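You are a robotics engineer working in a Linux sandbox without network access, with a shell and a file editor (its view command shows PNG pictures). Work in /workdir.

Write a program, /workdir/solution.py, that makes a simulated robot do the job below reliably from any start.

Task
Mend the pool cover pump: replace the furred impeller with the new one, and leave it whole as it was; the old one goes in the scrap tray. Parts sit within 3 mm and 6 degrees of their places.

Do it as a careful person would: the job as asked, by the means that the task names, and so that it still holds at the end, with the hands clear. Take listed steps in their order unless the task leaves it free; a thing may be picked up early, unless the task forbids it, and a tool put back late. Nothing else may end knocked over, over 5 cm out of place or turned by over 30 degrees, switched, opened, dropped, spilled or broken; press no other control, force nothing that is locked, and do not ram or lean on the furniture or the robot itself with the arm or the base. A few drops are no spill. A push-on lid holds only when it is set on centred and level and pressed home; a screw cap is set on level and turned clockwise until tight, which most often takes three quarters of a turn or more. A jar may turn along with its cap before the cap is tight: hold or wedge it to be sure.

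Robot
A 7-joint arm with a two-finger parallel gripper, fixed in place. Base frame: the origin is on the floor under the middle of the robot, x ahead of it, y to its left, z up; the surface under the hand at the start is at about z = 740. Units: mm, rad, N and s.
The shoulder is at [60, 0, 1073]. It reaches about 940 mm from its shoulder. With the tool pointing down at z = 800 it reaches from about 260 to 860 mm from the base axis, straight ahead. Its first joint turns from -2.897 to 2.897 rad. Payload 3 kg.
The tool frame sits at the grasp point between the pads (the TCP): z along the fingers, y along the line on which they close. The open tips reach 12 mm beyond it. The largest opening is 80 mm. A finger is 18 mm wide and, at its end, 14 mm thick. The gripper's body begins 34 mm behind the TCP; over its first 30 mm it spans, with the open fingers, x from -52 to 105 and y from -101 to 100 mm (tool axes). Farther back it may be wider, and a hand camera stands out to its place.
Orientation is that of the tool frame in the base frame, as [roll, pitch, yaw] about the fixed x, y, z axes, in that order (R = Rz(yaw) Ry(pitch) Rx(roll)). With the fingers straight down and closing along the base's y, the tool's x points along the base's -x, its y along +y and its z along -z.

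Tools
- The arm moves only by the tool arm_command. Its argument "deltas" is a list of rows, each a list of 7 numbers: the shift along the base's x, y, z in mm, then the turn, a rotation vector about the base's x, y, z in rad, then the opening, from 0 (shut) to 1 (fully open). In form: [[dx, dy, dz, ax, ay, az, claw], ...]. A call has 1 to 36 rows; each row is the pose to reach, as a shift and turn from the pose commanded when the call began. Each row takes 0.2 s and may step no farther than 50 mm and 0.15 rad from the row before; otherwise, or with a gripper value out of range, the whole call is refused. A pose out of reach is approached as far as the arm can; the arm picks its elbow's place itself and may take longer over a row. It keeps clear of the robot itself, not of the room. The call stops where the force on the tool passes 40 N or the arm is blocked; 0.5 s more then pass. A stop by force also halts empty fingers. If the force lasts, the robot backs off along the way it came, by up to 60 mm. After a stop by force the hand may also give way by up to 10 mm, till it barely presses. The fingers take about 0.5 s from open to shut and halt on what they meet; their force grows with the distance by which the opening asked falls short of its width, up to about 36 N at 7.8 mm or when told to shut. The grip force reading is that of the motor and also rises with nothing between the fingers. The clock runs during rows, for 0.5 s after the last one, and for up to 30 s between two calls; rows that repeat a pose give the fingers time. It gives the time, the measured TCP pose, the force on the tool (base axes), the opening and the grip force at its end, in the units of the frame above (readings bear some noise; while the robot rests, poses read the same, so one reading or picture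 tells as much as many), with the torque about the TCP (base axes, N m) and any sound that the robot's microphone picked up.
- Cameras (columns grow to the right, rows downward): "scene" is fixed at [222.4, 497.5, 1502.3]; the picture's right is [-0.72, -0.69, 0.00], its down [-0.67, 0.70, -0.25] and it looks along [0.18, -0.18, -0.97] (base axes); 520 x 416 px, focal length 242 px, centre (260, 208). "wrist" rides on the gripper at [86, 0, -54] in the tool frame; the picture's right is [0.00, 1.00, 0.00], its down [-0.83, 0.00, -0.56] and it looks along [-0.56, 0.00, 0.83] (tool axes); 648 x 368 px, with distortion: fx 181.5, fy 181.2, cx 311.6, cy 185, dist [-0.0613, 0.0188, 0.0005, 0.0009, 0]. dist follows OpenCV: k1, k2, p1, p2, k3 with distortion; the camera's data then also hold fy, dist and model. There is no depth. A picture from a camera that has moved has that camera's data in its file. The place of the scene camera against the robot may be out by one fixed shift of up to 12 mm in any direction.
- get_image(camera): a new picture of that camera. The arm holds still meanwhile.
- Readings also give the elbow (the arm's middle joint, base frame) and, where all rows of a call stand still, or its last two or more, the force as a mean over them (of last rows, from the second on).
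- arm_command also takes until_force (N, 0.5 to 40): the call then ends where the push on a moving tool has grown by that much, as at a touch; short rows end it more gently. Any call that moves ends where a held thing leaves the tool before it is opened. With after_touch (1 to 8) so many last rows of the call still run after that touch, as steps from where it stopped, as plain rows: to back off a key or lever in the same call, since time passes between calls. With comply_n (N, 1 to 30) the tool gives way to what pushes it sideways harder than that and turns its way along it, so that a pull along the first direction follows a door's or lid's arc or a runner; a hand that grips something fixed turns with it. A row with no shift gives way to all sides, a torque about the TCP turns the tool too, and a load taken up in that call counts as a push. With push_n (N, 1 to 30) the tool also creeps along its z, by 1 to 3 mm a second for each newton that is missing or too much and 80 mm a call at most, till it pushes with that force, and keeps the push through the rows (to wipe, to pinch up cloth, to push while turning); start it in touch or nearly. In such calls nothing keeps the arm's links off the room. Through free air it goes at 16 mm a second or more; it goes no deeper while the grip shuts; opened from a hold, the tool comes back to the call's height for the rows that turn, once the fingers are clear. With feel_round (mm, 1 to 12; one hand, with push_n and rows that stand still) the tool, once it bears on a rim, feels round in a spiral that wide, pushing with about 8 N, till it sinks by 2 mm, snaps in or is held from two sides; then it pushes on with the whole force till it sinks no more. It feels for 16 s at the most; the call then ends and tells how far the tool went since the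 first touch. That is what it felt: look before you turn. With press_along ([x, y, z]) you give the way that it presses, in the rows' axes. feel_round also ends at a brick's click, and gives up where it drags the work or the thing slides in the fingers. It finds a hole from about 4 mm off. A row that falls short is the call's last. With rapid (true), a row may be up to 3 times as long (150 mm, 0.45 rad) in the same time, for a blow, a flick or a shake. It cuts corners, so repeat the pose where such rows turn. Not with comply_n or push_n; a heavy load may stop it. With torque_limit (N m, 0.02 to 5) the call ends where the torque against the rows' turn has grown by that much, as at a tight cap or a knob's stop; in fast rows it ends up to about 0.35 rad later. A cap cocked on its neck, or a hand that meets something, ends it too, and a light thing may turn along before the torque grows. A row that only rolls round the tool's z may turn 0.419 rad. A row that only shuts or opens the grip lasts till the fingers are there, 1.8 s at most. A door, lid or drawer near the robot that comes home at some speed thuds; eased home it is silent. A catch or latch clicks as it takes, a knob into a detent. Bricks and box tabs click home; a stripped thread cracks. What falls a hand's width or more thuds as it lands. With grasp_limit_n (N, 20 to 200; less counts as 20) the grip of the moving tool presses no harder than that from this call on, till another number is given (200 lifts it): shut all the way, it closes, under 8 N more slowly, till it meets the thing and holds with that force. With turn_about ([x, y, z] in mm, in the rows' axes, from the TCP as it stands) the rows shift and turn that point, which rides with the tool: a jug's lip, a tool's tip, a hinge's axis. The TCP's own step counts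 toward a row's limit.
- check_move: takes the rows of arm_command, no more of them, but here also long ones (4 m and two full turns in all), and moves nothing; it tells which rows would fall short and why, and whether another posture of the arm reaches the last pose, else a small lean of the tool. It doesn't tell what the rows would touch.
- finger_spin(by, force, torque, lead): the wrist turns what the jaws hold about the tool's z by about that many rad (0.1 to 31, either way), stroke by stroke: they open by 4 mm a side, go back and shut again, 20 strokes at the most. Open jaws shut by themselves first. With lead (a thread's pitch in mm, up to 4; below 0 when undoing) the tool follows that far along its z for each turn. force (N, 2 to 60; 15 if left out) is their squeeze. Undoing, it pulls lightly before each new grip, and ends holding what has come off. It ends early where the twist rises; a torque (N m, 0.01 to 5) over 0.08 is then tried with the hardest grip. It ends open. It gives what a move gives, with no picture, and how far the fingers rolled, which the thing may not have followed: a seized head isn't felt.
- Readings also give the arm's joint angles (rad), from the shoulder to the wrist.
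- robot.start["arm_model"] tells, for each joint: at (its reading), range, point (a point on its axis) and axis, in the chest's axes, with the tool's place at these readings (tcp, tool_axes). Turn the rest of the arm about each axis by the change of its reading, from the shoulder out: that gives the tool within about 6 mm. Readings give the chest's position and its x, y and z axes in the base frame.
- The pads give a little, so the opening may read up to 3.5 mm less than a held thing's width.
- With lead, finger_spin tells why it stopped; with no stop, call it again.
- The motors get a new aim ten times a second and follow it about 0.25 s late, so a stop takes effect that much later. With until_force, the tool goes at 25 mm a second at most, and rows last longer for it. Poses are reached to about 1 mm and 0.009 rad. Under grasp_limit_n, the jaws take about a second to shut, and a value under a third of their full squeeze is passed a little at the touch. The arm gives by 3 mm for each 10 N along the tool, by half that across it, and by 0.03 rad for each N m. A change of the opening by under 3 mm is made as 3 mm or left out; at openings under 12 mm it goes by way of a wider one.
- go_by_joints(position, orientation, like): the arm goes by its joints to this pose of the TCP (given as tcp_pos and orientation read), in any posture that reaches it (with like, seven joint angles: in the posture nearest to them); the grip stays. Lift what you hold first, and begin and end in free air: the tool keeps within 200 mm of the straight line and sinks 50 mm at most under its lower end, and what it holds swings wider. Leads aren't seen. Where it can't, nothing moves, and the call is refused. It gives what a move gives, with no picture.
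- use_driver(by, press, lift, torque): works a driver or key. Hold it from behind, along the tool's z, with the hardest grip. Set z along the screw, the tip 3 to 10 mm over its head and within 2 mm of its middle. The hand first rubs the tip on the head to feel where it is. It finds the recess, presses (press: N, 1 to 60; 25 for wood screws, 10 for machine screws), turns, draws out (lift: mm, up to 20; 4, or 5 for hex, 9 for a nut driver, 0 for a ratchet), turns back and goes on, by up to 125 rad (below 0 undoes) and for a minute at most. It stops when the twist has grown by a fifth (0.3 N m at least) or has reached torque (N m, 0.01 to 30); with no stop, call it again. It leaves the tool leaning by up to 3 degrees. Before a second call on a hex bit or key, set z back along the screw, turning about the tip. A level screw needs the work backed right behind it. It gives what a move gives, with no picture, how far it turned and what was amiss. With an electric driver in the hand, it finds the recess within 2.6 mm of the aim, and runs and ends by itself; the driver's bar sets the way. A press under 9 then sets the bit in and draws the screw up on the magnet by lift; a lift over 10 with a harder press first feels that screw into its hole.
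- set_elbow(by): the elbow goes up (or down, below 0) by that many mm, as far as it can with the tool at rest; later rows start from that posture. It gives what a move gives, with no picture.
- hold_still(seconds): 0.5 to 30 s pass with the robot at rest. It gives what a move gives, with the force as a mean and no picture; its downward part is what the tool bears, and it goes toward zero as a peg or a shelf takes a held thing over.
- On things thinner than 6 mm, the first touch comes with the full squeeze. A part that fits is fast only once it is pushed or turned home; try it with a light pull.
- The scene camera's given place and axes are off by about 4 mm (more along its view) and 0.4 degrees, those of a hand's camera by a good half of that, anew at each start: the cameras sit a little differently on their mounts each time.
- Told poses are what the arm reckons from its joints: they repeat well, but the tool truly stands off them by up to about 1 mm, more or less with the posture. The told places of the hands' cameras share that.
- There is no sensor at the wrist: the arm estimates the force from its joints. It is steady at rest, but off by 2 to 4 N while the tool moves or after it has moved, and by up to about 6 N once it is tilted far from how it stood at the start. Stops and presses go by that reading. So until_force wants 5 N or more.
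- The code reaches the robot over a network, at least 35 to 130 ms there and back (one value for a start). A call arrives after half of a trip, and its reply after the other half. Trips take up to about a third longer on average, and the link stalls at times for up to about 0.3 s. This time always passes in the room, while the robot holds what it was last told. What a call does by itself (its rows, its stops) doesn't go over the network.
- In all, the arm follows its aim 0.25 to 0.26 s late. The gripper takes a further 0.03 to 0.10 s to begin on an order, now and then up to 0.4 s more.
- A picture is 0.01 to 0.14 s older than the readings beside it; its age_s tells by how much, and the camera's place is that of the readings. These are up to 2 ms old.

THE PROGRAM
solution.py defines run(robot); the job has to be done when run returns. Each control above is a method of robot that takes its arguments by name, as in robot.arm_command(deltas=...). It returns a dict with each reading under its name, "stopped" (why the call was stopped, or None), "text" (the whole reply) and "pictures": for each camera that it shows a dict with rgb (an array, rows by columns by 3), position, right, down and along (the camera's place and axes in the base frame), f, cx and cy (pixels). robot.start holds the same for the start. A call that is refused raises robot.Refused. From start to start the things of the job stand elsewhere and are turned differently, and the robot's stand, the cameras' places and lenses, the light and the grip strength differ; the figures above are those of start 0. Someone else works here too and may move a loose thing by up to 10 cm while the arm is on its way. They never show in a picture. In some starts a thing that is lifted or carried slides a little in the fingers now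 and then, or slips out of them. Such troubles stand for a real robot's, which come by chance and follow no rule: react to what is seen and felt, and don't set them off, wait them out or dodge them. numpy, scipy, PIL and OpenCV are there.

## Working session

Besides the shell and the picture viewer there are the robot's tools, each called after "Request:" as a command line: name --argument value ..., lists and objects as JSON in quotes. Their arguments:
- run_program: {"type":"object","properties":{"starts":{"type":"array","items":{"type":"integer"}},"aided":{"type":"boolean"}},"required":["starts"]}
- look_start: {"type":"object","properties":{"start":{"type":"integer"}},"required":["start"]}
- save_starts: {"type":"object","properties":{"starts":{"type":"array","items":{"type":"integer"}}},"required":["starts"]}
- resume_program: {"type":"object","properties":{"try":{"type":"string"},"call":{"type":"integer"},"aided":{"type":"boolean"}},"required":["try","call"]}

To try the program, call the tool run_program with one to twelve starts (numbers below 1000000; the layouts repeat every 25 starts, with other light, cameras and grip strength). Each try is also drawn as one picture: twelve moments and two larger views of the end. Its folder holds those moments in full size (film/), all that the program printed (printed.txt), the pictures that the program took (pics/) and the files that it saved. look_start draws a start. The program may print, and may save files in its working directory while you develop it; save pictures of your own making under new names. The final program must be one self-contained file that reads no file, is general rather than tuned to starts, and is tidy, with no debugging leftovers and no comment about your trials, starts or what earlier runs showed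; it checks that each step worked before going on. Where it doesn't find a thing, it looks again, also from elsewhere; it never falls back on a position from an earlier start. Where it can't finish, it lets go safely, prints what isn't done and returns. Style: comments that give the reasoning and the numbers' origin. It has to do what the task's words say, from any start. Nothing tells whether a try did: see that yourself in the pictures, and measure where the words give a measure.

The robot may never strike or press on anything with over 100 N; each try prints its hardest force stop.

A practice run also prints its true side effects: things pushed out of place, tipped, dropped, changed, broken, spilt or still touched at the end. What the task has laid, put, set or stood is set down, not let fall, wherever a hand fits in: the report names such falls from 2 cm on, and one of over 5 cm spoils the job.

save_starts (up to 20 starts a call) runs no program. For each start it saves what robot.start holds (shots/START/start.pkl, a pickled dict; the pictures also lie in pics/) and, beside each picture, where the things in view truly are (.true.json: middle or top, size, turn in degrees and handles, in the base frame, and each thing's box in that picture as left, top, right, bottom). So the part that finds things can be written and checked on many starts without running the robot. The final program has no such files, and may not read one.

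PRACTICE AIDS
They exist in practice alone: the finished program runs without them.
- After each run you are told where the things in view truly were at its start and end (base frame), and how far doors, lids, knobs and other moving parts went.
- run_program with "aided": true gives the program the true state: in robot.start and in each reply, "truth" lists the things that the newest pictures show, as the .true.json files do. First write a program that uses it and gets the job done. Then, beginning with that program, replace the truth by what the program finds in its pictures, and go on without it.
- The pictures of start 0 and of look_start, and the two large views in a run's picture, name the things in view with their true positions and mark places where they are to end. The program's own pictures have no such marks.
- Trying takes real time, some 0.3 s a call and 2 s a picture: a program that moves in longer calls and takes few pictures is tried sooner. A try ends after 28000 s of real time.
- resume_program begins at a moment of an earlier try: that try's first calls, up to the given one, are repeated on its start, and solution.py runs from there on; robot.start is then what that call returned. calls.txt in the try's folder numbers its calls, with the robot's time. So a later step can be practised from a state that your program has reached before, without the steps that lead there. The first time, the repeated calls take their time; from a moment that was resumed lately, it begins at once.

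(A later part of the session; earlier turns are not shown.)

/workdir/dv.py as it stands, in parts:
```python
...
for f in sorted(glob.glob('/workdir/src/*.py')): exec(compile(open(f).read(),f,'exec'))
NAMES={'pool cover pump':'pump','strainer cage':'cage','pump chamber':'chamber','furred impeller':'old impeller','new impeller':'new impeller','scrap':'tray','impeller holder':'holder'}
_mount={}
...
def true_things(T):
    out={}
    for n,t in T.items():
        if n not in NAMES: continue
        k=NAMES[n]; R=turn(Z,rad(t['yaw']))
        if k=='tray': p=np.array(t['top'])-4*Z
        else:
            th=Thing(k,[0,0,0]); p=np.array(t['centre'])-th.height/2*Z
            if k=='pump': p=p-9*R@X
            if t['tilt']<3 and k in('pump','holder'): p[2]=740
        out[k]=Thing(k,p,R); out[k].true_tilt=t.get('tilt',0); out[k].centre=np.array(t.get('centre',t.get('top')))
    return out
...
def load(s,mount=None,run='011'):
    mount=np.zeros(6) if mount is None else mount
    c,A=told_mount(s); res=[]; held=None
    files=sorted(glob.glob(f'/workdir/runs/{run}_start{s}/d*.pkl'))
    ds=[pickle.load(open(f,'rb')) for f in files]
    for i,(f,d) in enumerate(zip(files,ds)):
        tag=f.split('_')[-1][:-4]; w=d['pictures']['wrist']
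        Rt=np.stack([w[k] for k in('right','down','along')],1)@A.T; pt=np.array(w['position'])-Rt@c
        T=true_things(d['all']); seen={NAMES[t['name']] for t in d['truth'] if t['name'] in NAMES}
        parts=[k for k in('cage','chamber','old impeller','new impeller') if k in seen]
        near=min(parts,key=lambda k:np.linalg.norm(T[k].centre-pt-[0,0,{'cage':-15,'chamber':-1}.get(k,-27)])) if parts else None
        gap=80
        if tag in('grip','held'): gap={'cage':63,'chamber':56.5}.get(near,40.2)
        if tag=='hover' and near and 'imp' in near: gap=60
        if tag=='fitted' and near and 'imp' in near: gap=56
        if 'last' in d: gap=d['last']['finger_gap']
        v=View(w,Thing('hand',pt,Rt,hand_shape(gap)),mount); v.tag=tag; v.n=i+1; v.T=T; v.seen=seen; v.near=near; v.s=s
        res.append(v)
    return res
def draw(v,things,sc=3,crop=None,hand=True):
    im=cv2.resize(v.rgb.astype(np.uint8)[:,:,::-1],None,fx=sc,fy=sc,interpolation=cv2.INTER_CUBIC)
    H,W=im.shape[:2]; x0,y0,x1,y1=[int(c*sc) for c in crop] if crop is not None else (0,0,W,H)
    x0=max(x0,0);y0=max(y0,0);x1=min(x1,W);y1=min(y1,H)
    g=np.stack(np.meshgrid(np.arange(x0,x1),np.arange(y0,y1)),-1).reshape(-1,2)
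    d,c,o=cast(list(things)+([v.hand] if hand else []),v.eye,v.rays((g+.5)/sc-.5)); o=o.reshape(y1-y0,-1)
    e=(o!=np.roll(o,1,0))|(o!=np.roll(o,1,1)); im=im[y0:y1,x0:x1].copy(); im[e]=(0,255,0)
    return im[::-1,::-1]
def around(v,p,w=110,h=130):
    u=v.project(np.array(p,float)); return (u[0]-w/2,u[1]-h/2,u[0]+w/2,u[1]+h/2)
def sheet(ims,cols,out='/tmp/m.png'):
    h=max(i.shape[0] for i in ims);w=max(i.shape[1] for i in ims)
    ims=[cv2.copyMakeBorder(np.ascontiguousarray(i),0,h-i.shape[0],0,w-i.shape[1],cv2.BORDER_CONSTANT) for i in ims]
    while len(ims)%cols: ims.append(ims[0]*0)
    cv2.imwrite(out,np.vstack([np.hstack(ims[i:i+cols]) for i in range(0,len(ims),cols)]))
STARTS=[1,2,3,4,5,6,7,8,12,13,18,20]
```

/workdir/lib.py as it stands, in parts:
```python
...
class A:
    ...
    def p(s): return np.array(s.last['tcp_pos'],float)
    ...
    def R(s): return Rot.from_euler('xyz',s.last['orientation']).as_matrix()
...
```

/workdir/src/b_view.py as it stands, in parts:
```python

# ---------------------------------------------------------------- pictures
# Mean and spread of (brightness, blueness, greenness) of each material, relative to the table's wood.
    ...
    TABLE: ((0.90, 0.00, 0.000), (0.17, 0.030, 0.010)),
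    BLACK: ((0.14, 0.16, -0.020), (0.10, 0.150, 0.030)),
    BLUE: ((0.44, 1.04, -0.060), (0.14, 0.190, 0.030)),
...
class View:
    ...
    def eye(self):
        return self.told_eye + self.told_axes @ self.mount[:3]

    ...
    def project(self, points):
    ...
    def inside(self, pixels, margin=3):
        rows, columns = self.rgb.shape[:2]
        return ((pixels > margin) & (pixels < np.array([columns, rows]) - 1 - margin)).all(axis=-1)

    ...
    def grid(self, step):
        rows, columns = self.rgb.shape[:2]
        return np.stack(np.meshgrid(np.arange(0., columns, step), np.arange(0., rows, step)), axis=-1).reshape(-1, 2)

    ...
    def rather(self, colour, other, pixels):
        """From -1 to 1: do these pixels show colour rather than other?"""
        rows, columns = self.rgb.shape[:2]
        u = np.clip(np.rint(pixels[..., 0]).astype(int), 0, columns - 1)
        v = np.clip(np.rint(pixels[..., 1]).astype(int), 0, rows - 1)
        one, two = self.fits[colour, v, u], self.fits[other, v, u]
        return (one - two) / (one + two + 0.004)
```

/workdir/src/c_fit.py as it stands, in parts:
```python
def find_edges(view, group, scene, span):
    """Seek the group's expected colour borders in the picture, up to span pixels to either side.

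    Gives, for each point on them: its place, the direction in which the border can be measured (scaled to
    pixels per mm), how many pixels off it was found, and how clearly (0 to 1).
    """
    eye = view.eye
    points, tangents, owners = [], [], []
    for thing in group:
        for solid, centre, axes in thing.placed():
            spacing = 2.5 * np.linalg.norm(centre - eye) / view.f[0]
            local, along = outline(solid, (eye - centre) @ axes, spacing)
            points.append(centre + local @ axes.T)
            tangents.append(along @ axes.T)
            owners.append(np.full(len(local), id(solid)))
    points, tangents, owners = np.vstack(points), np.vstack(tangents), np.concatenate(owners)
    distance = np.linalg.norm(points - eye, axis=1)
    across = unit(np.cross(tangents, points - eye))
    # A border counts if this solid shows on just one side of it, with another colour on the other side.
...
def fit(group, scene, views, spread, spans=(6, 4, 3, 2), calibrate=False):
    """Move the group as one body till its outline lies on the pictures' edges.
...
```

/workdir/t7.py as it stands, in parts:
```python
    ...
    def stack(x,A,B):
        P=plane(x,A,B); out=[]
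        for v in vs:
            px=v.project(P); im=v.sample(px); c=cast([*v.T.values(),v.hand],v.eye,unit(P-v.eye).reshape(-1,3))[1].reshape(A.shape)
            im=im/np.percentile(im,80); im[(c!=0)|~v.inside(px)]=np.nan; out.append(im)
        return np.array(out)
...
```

```bash
cd /workdir; export OMP_NUM_THREADS=1 OPENBLAS_NUM_THREADS=1; cat > src/a_model.py <<'E'
"""Mend the pool cover pump: swap the furred impeller for the new one and close the pump again.

The cage and the chamber (which keeps its foam) are pulled off and parked, the old impeller is set in the scrap
tray, the new one is lowered into the well, and chamber and cage are pressed home again. Every thing is modelled
by a few drums and blocks. The same models serve to find it in the hand camera's pictures and to keep the hand
clear of it. Units: mm, rad, N; places are in the base frame.
"""
import math
from collections import namedtuple
from functools import cached_property, lru_cache

import cv2
import numpy as np
from scipy.spatial.transform import Rotation

X, Y, Z = np.eye(3)
rad = math.radians
norm = np.linalg.norm


def turn(axis, angle=1.0):
    return Rotation.from_rotvec(np.asarray(axis, float) * angle).as_matrix()


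def unit(v):
    return v / np.maximum(norm(v, axis=-1, keepdims=True), 1e-9)


def flat(v):
    return np.array([v[0], v[1], 0.0])


def bearing(v):
    return math.atan2(v[1], v[0])


def heading(angle):
    return np.array([math.cos(angle), math.sin(angle), 0.0])


def wrap(angle, period=2 * math.pi):
    return (angle + period / 2) % period - period / 2


# ------------------------------------------------------------------ shapes
TABLE_Z = 740.0
# Materials. TABLE also stands for any other background; MASK hides what is behind it and is itself not read.
TABLE, BLACK, BLUE, CYAN, RED, ORANGE, BROWN, RUST, WHITE, GREY, MASK = range(11)

Solid = namedtuple('Solid', 'colour round half centre axes')


def drum(colour, width, z0, z1, axes=np.eye(3), at=np.zeros(3)):
    return Solid(colour, True, np.array([width, width, z1 - z0]) / 2, at + axes @ Z * (z0 + z1) / 2, axes)


def block(colour, length, width, z0, z1, axes=np.eye(3), at=np.zeros(3)):
    return Solid(colour, False, np.array([length, width, z1 - z0]) / 2, at + axes @ Z * (z0 + z1) / 2, axes)


def outline(solid, eye, spacing):
    """Points and tangents on a solid's edges and on its contour as seen from eye, all in its own axes."""
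    def line(a, b):
        count = max(2, int(norm(b - a) / spacing))
        share = (np.arange(count)[:, None] + 0.5) / count
        return a + share * (b - a), np.tile(unit(b - a), (count, 1))

    half, pieces = solid.half, []
    if solid.round:
        angle = np.linspace(0, 2 * math.pi, max(12, int(2 * math.pi * half[0] / spacing)), endpoint=False)
        ring = np.stack([np.cos(angle), np.sin(angle), 0 * angle], axis=1)
        pieces += [(ring * half[0] + s * half[2] * Z, np.cross(Z, ring)) for s in (-1, 1)]
        away = math.hypot(eye[0], eye[1])
        for s in (-1, 1) if away > half[0] else ():
            side = heading(bearing(eye) + s * math.acos(half[0] / away)) * half[0]
            pieces.append(line(side - half[2] * Z, side + half[2] * Z))
    else:
        for k in range(3):
            for s, t in ((-1, -1), (-1, 1), (1, -1), (1, 1)):
                pieces.append(line(half * np.roll([-1, s, t], k), half * np.roll([1, s, t], k)))
    return np.vstack([p for p, _ in pieces]), np.vstack([t for _, t in pieces])


class Shape:
    def __init__(self, *solids):
        self.solids = solids
        self.edges = np.vstack([s.centre + outline(s, 1e4 * X, 3)[0] @ s.axes.T for s in solids])
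        self.centre = (self.edges.min(axis=0) + self.edges.max(axis=0)) / 2
        self.radius = norm(self.edges - self.centre, axis=1).max() + 2


def impeller(wheel, magnet):
    vanes = [block(wheel, 41.6, 1.6, 41, 52, turn(Z, rad(a))) for a in (0, 60, 120)]
    return Shape(drum(magnet, 19, 0.5, 38), drum(wheel, 42, 40, 41.5), drum(wheel, 11.5, 38, 60.5), *vanes)


# Sizes are those of the outlines in close pictures, so rounded edges make a few of them a little small.
# Each shape stands on its origin, with z up.
SLOPE = turn(Y, rad(25))  # the leaflet leans back by this much
FACING = SLOPE @ turn(Y, rad(-90))
SHAPES = {
    # Base plate, motor box, round housing, collar, outlet.
    'pump': Shape(block(BLACK, 115, 115, 6.5, 7.5), block(BLUE, 87, 87, 12, 49), drum(BLUE, 85.6, 49, 87),
                  drum(BLACK, 50, 87, 93.5), drum(BLACK, 17, 42, 76, turn(Y, rad(90)), 68 * Z)),
    'cage': Shape(drum(BLACK, 65, 0, 66), drum(BLACK, 21.5, 66, 84)),
    'chamber': Shape(drum(GREY, 58, 0.5, 31), drum(CYAN, 49.7, 32, 57.5), drum(GREY, 24, 57.5, 59.5)),
    'old impeller': impeller(BROWN, RUST),
    'new impeller': impeller(WHITE, BLACK),
    'tray': Shape(block(RED, 126, 106, 2, 4), *(block(RED, 2, 104, 2, 25, at=s * 63.5 * X) for s in (-1, 1)),
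                  *(block(RED, 124, 2, 2, 25, at=s * 53.5 * Y) for s in (-1, 1))),
    'holder': Shape(block(ORANGE, 70, 70, 0, 9.5), drum(ORANGE, 34, 9.5, 32)),
    # The leaflet is found by its print of the pump from above. Its other prints would pass for parts, hence the mask.
    'print': Shape(drum(BLACK, 57, 0.2, 0.3, FACING, 64 * SLOPE[:, 2]),
                   block(BLUE, 82, 82, 0.1, 0.2, FACING, 64 * SLOPE[:, 2]),
                   block(BLACK, 103, 103, 0, 0.1, FACING, 64 * SLOPE[:, 2])),
    'leaflet': Shape(block(MASK, 8, 440, 0, 310, SLOPE, 119 * Y)),
}
FIXTURES = ('pump', 'tray', 'holder', 'print')


def fingers(gap):
    """In the tool frame: each has a pad, and a shank that slants outward behind it."""
    for side in (-1, 1):
        yield block(MASK, 18, 14, -8, 12, at=side * (gap / 2 + 7) * Y)
        yield block(MASK, 20, 16, -48, 0, turn(X, side * rad(28)), side * (gap / 2 + 8.5) * Y + 2 * Z)


@lru_cache(maxsize=None)
def hand_in_sight(gap):
    return Shape(block(MASK, 70, 204, -70, -34, at=-17 * X), *fingers(gap - 1))


@lru_cache(maxsize=None)
def hand_bulk(gap):
    """Body and camera as the robot's data give them, with some room to spare, and the wrist behind them."""
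    return Shape(block(MASK, 94, 212, -100, -35, at=-9 * X), block(MASK, 72, 100, -100, -39, at=73 * X),
                 drum(MASK, 140, -260, -100), *fingers(gap))


class Thing:
    """A shape with its origin at p and its axes R."""

    def __init__(self, name, p, R=np.eye(3), shape=None):
        self.name, self.p, self.R, self.shape = name, np.array(p, float), R, shape or SHAPES[name]

    def copy(self):
        return Thing(self.name, self.p, self.R, self.shape)

    def at(self, height):
        return self.p + height * self.R[:, 2]

    @property
    def middle(self):
        return self.p + self.R @ self.shape.centre

    @property
    def tilt(self):
        return math.acos(np.clip(self.R[2, 2], -1, 1))

    @property
    def yaw(self):
        return math.atan2(self.R[1, 0] - self.R[0, 1], self.R[0, 0] + self.R[1, 1])

    @property
    def edges(self):
        return self.p + self.shape.edges @ self.R.T

    @property
    def lowest(self):
        return self.p[2] + (self.shape.edges @ self.R[2]).min()

    def solids(self):
        """Each solid with its middle and axes in the base frame."""
        return [(s, self.p + self.R @ s.centre, self.R @ s.axes) for s in self.shape.solids]

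    def distance(self, points):
        """How far each point is from the thing; 0 inside."""
        least = np.inf
        for solid, centre, axes in self.solids():
            local = np.abs((points - centre) @ axes)
            if solid.round:
                local[:, 0], local[:, 1] = np.hypot(local[:, 0], local[:, 1]), 0
            least = np.minimum(least, norm(np.maximum(local - solid.half, 0), axis=1))
        return least

    def clears(self, other, margin):
        if norm(self.middle - other.middle) > self.shape.radius + other.shape.radius + margin:
            return True
        return other.distance(self.edges).min() >= margin and self.distance(other.edges).min() >= margin


def entry_depth(solid, origin, rays):
    """How far each ray (in the solid's axes) runs till it enters the solid; inf if it misses."""
    rays = np.where(np.abs(rays) < 1e-9, 1e-9, rays)
    a, b = (-solid.half - origin) / rays, (solid.half - origin) / rays
    near, far = np.minimum(a, b), np.maximum(a, b)
    if solid.round:
        square = rays[:, 0] ** 2 + rays[:, 1] ** 2
        closest = -(rays[:, :2] @ origin[:2]) / square
        chord = closest ** 2 - (origin[:2] @ origin[:2] - solid.half[0] ** 2) / square
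        root = np.sqrt(np.maximum(chord, 0))
        near = np.maximum(closest - root, near[:, 2])
        far = np.where(chord > 0, np.minimum(closest + root, far[:, 2]), -1)
    else:
        near, far = near.max(axis=1), far.min(axis=1)
    return np.where((near < far) & (near > 0), near, np.inf)


def cast(things, origin, rays):
    """What each unit ray meets first: its depth, its colour and the id of that solid."""
    depth, colour, owner = np.full(len(rays), np.inf), np.full(len(rays), TABLE), np.zeros(len(rays), np.int64)
    for thing in things:
        to = thing.middle - origin
        some = np.flatnonzero(to @ to - np.maximum(rays @ to, 0) ** 2 < thing.shape.radius ** 2)
        for solid, centre, axes in thing.solids() if len(some) else ():
            found = entry_depth(solid, (origin - centre) @ axes, rays[some] @ axes)
            nearer = found < depth[some]
            hit = some[nearer]
            depth[hit], colour[hit], owner[hit] = found[nearer], solid.colour, id(solid)
    return depth, colour, owner


def ground(things, places):
    """The height of the table, or of the fixture that stands there, at each of these places."""
    heights = np.full(len(places), TABLE_Z)
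    for thing in things:
        if thing.name in FIXTURES:
            sky = thing.p + 1e5 * Z  # rays from this far up are as good as plumb lines
            heights = np.maximum(heights, sky[2] - cast([thing], sky, unit(np.c_[places[:, :2], heights] - sky))[0])
    return heights
E
python - <<'E'
s=open('src/b_view.py').read()
s=s.replace('HAND','MASK').replace("# ---------------------------------------------------------------- pictures","# ------------------------------------------------------------------ pictures")
s=s.replace("BLACK: ((0.14, 0.16, -0.020), (0.10, 0.150, 0.030))","BLACK: ((0.14, 0.12, -0.020), (0.10, 0.200, 0.040))")
open('src/b_view.py','w').write(s)
s=open('src/c_fit.py').read()
s=s.replace('HAND','MASK').replace('.placed()','.solids()').replace('np.linalg.norm','norm')
s+='''

def align_vanes(thing, view):
    """Turn an impeller about its axis till the edges of its six vanes lie where the picture changes most."""
    level = np.sqrt(view.rgb.mean(axis=2) + 10)  # so that edges in the shade count as well
    change = cv2.GaussianBlur(np.hypot(cv2.Sobel(level, -1, 1, 0), cv2.Sobel(level, -1, 0, 1)), (0, 0), 0.7)
    vane = [(r, 52) for r in range(8, 21, 2)] + [(20.5, z) for z in range(43, 52, 2)] + [(r, 42) for r in (14, 17)]
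    angles, scores = np.radians(np.arange(-30, 30, 2)), []
    for angle in angles:
        trial = Thing(thing.name, thing.p, thing.R @ turn(Z, angle))
        points = trial.p + np.array([r * heading(rad(a)) + z * Z for a in range(0, 360, 60) for r, z in vane]) @ trial.R.T
        seen = cast([trial, view.hand], view.eye, unit(points - view.eye))[0] > norm(points - view.eye, axis=1) - 4
        pixels = view.project(points)[None].astype(np.float32)
        scores.append(cv2.remap(change, pixels, None, cv2.INTER_LINEAR)[0] @ seen / max(seen.sum(), 1))
    thing.R = thing.R @ turn(Z, angles[np.argmax(np.roll(scores, 1) + 2 * np.array(scores) + np.roll(scores, -1))])
'''
open('src/c_fit.py','w').write(s)
s=open('dv.py').read()
s=s.replace("th.height/2*Z","{'pump':47.5,'cage':42.5,'chamber':30,'holder':16}.get(k,30.5)*Z").replace("hand_shape(gap)","hand_in_sight(round(gap))")
open('dv.py','w').write(s)
E
cat > src/d_search.py <<'E'


# For each thing: its most telling colour, and the tilts (degrees) at which its outline lets it rest.
LOOKS = {
    'pump': (BLUE, (0,)), 'tray': (RED, (0,)), 'holder': (ORANGE, (0,)), 'print': (BLACK, (0,)),
    'cage': (BLACK, (0, 90, 140, 180)), 'chamber': (CYAN, (0, 94, 176)),
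    'old impeller': (BROWN, (0, 74, 150)), 'new impeller': (BLACK, (0, 74, 150)),
}
PALE = (TABLE, WHITE, GREY)


class Backdrop:
    """What a view would show of the known things alone; only a departure from that speaks for one more."""

    def __init__(self, view, scene):
        self.view = view
        size = view.rgb[::2, ::2].shape[:2]
        depth, colour, _ = cast([*scene, view.hand], view.eye, view.rays(view.grid(2)))
        self.depth, self.colour = depth.reshape(size), colour.reshape(size)

    def evidence(self, points, colour):
        """From -1 to 1 for each point: is it there, in that colour? Also whether that would show plainly."""
        pixels = self.view.project(points)
        u = np.clip(np.rint(pixels[..., 0] / 2).astype(int), 0, self.depth.shape[1] - 1)
        v = np.clip(np.rint(pixels[..., 1] / 2).astype(int), 0, self.depth.shape[0] - 1)
        behind = self.colour[v, u]
        seen = (self.view.inside(pixels) & (behind != MASK) & (behind != colour)
                & (norm(points - self.view.eye, axis=-1) < self.depth[v, u] + 4))
        plain = seen & ~(np.isin(colour, PALE) & np.isin(behind, PALE))
        return self.view.rather(colour, np.where(seen, behind, TABLE), pixels) * seen, plain


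def crosswise(points, eye):
    """Two directions at right angles to the line of sight."""
    side = unit(np.cross(points - eye, Z + 0.01 * X))
    return side, unit(np.cross(points - eye, side))


def surface(thing, eye, count):
    """Evenly spread points (from count by count rays) on what faces the eye, their colours, and the area of each."""
    size, (side, up) = thing.shape.radius, crosswise(thing.middle, eye)
    a, b = (g.reshape(-1, 1) for g in np.meshgrid(*[np.linspace(-size, size, count)] * 2))
    rays = unit(thing.middle + a * side + b * up - eye)
    depth, colour, _ = cast([thing], eye, rays)
    hit = np.isfinite(depth)
    return eye + rays[hit] * depth[hit, None], colour[hit], (2 * size / count) ** 2


def merit(thing, backdrops, shifts=np.zeros((1, 3)), count=60):
    """The area that speaks for the thing less that against it, at each shift of its place."""
    total = 0
    for backdrop in backdrops:
        points, colours, area = surface(thing, backdrop.view.eye, count)
        total += backdrop.evidence(points + shifts[:, None], colours)[0].sum(axis=1) * area
    return total


def agreement(thing, backdrops):
    """From -1 to 1: do the pictures have the thing's colours where those would show plainly?"""
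    good = shown = 0.0
    for backdrop in backdrops:
        points, colours, _ = surface(thing, backdrop.view.eye, 60)
        evidence, plain = backdrop.evidence(points, colours)
        good += evidence @ plain / max(len(points), 1)
        shown += plain.sum() / max(len(points), 1)
    return good / max(shown, 0.12)  # a mere glimpse proves little


def likely_places(colour, size, height, backdrops, scene, centre, radius):
    """Up to three places round centre where the views show a lone patch of that colour, size and height."""
    steps = np.arange(-radius, radius + 1, np.clip(size / 2, 5, 12))
    places = centre[:2] + np.stack(np.meshgrid(steps, steps), axis=-1).reshape(-1, 2)
    places = np.c_[places, ground(scene, places) + height]
    score = np.zeros(len(places))
    for backdrop in backdrops:
        side, up = crosswise(places, backdrop.view.eye)
        ring = np.stack([math.cos(a) * side + math.sin(a) * up for a in np.radians(range(0, 360, 60))])
        core, plain = backdrop.evidence(places + 0.55 * size * ring, colour)
        rim = backdrop.evidence(places + 2.2 * size * ring, colour)[0]
        score += (np.maximum(core + 0.5, -0.3) * plain - 1.2 * np.maximum(rim, 0)).mean(axis=0)
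    found = []
    while len(found) < 3 and score.max() > 0.3:
        found.append(places[np.argmax(score)])
        score[norm((places - found[-1])[:, :2], axis=1) < 25 + size] = 0
    return found


def guesses(name, backdrops, scene, centre, radius):
    """For each way to rest and each likely place, the thing in the turn and shift that suit the views best."""
    colour, tilts = LOOKS[name]
    patch = next(solid for solid in SHAPES[name].solids if solid.colour == colour)
    shifts = np.array([(a, b, 0) for a in range(-20, 21, 4) for b in range(-20, 21, 4)], float)
    for tilt in tilts:
        model = Thing(name, np.zeros(3), turn(Y, rad(tilt)))
        height = (model.R @ patch.centre)[2] - (model.lowest if tilt else 0)
        turns = range(0, 360, 15) if name in FIXTURES or 0 < tilt < 170 else (0,)
        for place in likely_places(colour, patch.half[1], height, backdrops, scene, centre, radius):
            trials = []
            for angle in turns:
                axes = turn(Z, rad(angle)) @ model.R
                thing = Thing(name, place - axes @ patch.centre, axes)
                merits = merit(thing, backdrops, shifts, 26)
                thing.p += shifts[np.argmax(merits)]
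                trials.append((merits.max(), thing))
            # The second and third turn get a chance too, since a pale end hardly shows on the table.
            yield from (thing for value, thing in sorted(trials, key=lambda trial: -trial[0])[:3] if value > 0)


def is_shown(thing, support, backdrops):
    """Wrong poses on the leaflet's prints and the like find up to some 60 % of their outline, right ones 70 to 95."""
    return support > 0.62 and agreement(thing, backdrops) > 0.3


def search(name, views, scene, centre, radius, hints=()):
    """The thing within about radius of centre, or near one of the hinted poses; None if the views don't show it."""
    backdrops = [Backdrop(view, scene) for view in views]
    spread = (8, 8, 0.3, 0.02, 0.02, 15) if name in FIXTURES else (8, 8, 5, 4, 4, 15)
    best, best_value = None, 0
    for thing in [*hints, *guesses(name, backdrops, scene, centre, radius)]:
        support = fit([thing], scene, views, spread)
        value = merit(thing, backdrops)[0] * support ** 3
        if value > best_value and is_shown(thing, support, backdrops):
            best, best_value = thing, value
    return best
E
cat > t8.py <<'E'
from dv import *
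cal=pickle.load(open('/tmp/cal.pkl','rb')); E={}
for s in STARTS:
    m,pp,pR=cal[s]; V=load(s,m.copy())
    for v in V:
        k=v.near
        if v.tag not in('hover','parked','over','near','fitted') or 'imp' not in (k or '') or v.T[k].true_tilt>4: continue
        t=v.T[k]; g=Thing(k,t.p,t.R@turn(Z,np.random.uniform(-.5,.5)))
        fit([g],[x for n,x in v.T.items() if n!=k],[v],(6,6,.1,.02,.02,.02)); align_vanes(g,v)
        e=np.degrees(wrap(g.yaw-t.yaw,np.pi/3))
        fit([g],[x for n,x in v.T.items() if n!=k],[v],(6,6,.1,.02,.02,5),(3,2))
        E.setdefault((k,v.tag),[]).append('%d/%d'%(e,np.degrees(wrap(g.yaw-t.yaw,np.pi/3))))
for k,e in E.items(): print(k,*e)
E
python t8.py
cat > t5.py <<'E'
from dv import *
import time
np.set_printoptions(linewidth=200,suppress=True,precision=0)
cal=pickle.load(open('/tmp/cal.pkl','rb'))
for s in STARTS:
    m=np.zeros(6); V=load(s,m); vs=[v for v in V if v.tag=='survey']; scene=[]; T={k:t for v in V[:9] for k,t in v.T.items()}; line=str(s); t=time.time()
    for k in ('pump','print','tray','holder','new impeller'):
        b=search(k,vs,scene,np.array([480,520,740.]),420 if k!='print' else 560)
        if b is None: line+=f' | {k} NONE'; continue
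        B=[Backdrop(v,scene) for v in vs]; sup=fit([b.copy()],scene,vs,[.01]*6,(2,))
        line+=' | %s %.2f %.2f'%(k[:4],sup,agreement(b,B))
        if k in T: line+=' %s'%(b.middle-(T[k].centre if 'imp' in k else T[k].middle))
        if k=='print': line+=' %s %d'%(b.p[:2],np.degrees(b.yaw)); b=Thing('leaflet',b.p,b.R)
        if 'imp' in k: line+=' tilt %d'%np.degrees(b.tilt)
        scene.append(b)
        if k=='pump': scene.append(Thing('cage',b.at(88),b.R)); m[:]=cal[s][0]; vs=vs+[v for v in V if v.tag=='cal'][:4]
    print(line,'%.0fs'%(time.time()-t))
E
python t5.py
```

```text
('old impeller', 'over') 2/0 -4/0 4/0 -3/0 3/0 -3/0 -3/0 -2/0 -3/0 3/0 -4/0 1/0
('old impeller', 'hover') -2/0 -2/0 -3/0 2/1 2/0 -1/0 -2/0 0/0 -3/0 2/0 2/0 -1/0
('old impeller', 'parked') 4/1 2/0 3/0 3/0 3/0 -4/0 3/0 -4/0 2/0 -2/0 -2/-1
('new impeller', 'near') -4/-1 5/4 6/5 8/4 5/2 7/5 -3/-2 -6/-2 -2/-2 4/3 1/0
('new impeller', 'hover') 4/1 3/0 -3/-1 2/1 2/0 -4/0 -3/0 -5/-1 -2/-1 4/1 -2/0
('new impeller', 'fitted') -2/0 -2/0 -4/0 -3/0 -4/0 1/0 -4/0
('old impeller', 'fitted') -6/-3 -3/-1
1 | pump 0.69 0.78 [ 1. -1.  0.] | prin 0.89 0.85 [768. 573.] 28 | tray 0.88 0.88 [ 1.  1. -1.] | hold 0.89 0.89 [ 2.  1. -0.] | new  0.91 0.79 [2. 2. 0.] tilt 2 16s
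2 | pump 0.73 0.74 [-4. -1. -0.] | prin 0.76 0.89 [678. 669.] 41 | tray 0.83 0.87 [ 1. -1. -0.] | hold 0.85 0.94 [ 2.  1. -0.] | new  0.88 0.74 [ 1. -1. -0.] tilt 0 17s
3 | pump 0.69 0.77 [ 3. -2. -0.] | prin 0.88 0.89 [571. 786.] 42 | tray 0.82 0.85 [ 0. -1. -1.] | hold 0.80 0.95 [ 2.  1. -0.] | new impeller NONE 16s
4 | pump 0.70 0.76 [ 0.  1. -0.] | prin 0.84 0.84 [749. 642.] 42 | tray 0.70 0.84 [-1. -4. -0.] | hold 0.79 0.97 [ 0. -1.  0.] | new  0.69 0.77 [0. 0. 1.] tilt 73 17s
5 | pump 0.72 0.89 [-1. -0.  0.] | prin 0.91 0.86 [595. 707.] 27 | tray 0.80 0.86 [-1.  2. -1.] | hold 0.86 0.97 [-2.  1. -0.] | new  0.79 0.67 [-0.  0. -1.] tilt 1 16s
6 | pump 0.72 0.82 [-1. -3. -0.] | prin 0.97 0.82 [773. 643.] 39 | tray 0.86 0.83 [ 0. -1. -1.] | hold 0.82 0.95 [-2. -2. -0.] | new  0.85 0.88 [ 0.  0. -1.] tilt 2 16s
7 | pump 0.72 0.80 [ 2. -1. -0.] | prin 0.74 0.91 [715. 636.] 42 | tray 0.76 0.88 [ 2.  1. -1.] | hold 0.84 0.95 [-0.  1. -0.] | new  0.71 0.83 [-1.  0. -0.] tilt 0 17s
8 | pump 0.68 0.85 [ 1. -4. -0.] | prin 0.89 0.89 [726. 642.] 41 | tray 0.87 0.88 [-0. -1. -1.] | hold 0.92 0.95 [-1. -1. -0.] | new  0.86 0.84 [ 0. -1. -1.] tilt 1 15s
12 | pump 0.69 0.88 [12. 17. -0.] | prin 0.76 0.90 [842. 429.] 41 | tray 0.80 0.90 [-2. -0. -1.] | hold 0.84 0.95 [-1.  0.  0.] | new  0.80 0.78 [-1. -1.  0.] tilt 0 16s
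13 | pump 0.75 0.88 [ 2.  1. -0.] | prin 0.80 0.90 [814. 521.] 37 | tray 0.81 0.85 [-0. -0. -1.] | hold 0.88 0.83 [-1. -0. -0.] | new  0.91 0.71 [-1. -0. -1.] tilt 2 16s
18 | pump 0.75 0.85 [ 0.  4. -0.] | prin 0.81 0.83 [897. 613.] 64 | tray 0.80 0.86 [ 1.  0. -1.] | hold 0.68 0.42 [2. 2. 0.] | new  0.82 0.83 [ 2.  1. -0.] tilt 1 16s
20 | pump 0.63 0.75 [-0. -6. -0.] | prin 0.89 0.90 [761. 687.] 36 | tray 0.84 0.84 [ 0.  0. -1.] | hold 0.87 0.94 [-1. -1. -0.] | new  0.89 0.90 [-1. -1.  0.] tilt 1 14s
```

```bash
cd /workdir; export OMP_NUM_THREADS=1 OPENBLAS_NUM_THREADS=1; cat > t9.py <<'E'
from dv import *
cal=pickle.load(open('/tmp/cal.pkl','rb')); np.set_printoptions(suppress=True,precision=1)
V=load(3,cal[3][0].copy()); vs=V[1:8]; T={k:t for v in V[:9] for k,t in v.T.items()}; t=T.pop('new impeller'); scene=list(T.values())+[Thing('leaflet',[571,786,740],turn(Z,rad(42)))]
B=[Backdrop(v,scene) for v in vs]
g=t.copy(); print(fit([g],scene,vs,(8,8,5,4,4,15)),agreement(g,B),merit(g,B),g.p)
print(likely_places(BLACK,9.5,19,B,scene,np.array([480,520,740.]),420))
sheet([cv2.resize(draw(v,[],5,around(v,t.middle,50,50),False),(250,250)) for v in vs if v.inside(v.project(t.middle))],6)
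E
python t9.py
```

```text
0.837037037037037 0.794560821145904 [3643.5] [398.8 374.7 739.8]
[array([415., 670., 759.]), array([890., 765., 759.]), array([900., 835., 759.])]
```

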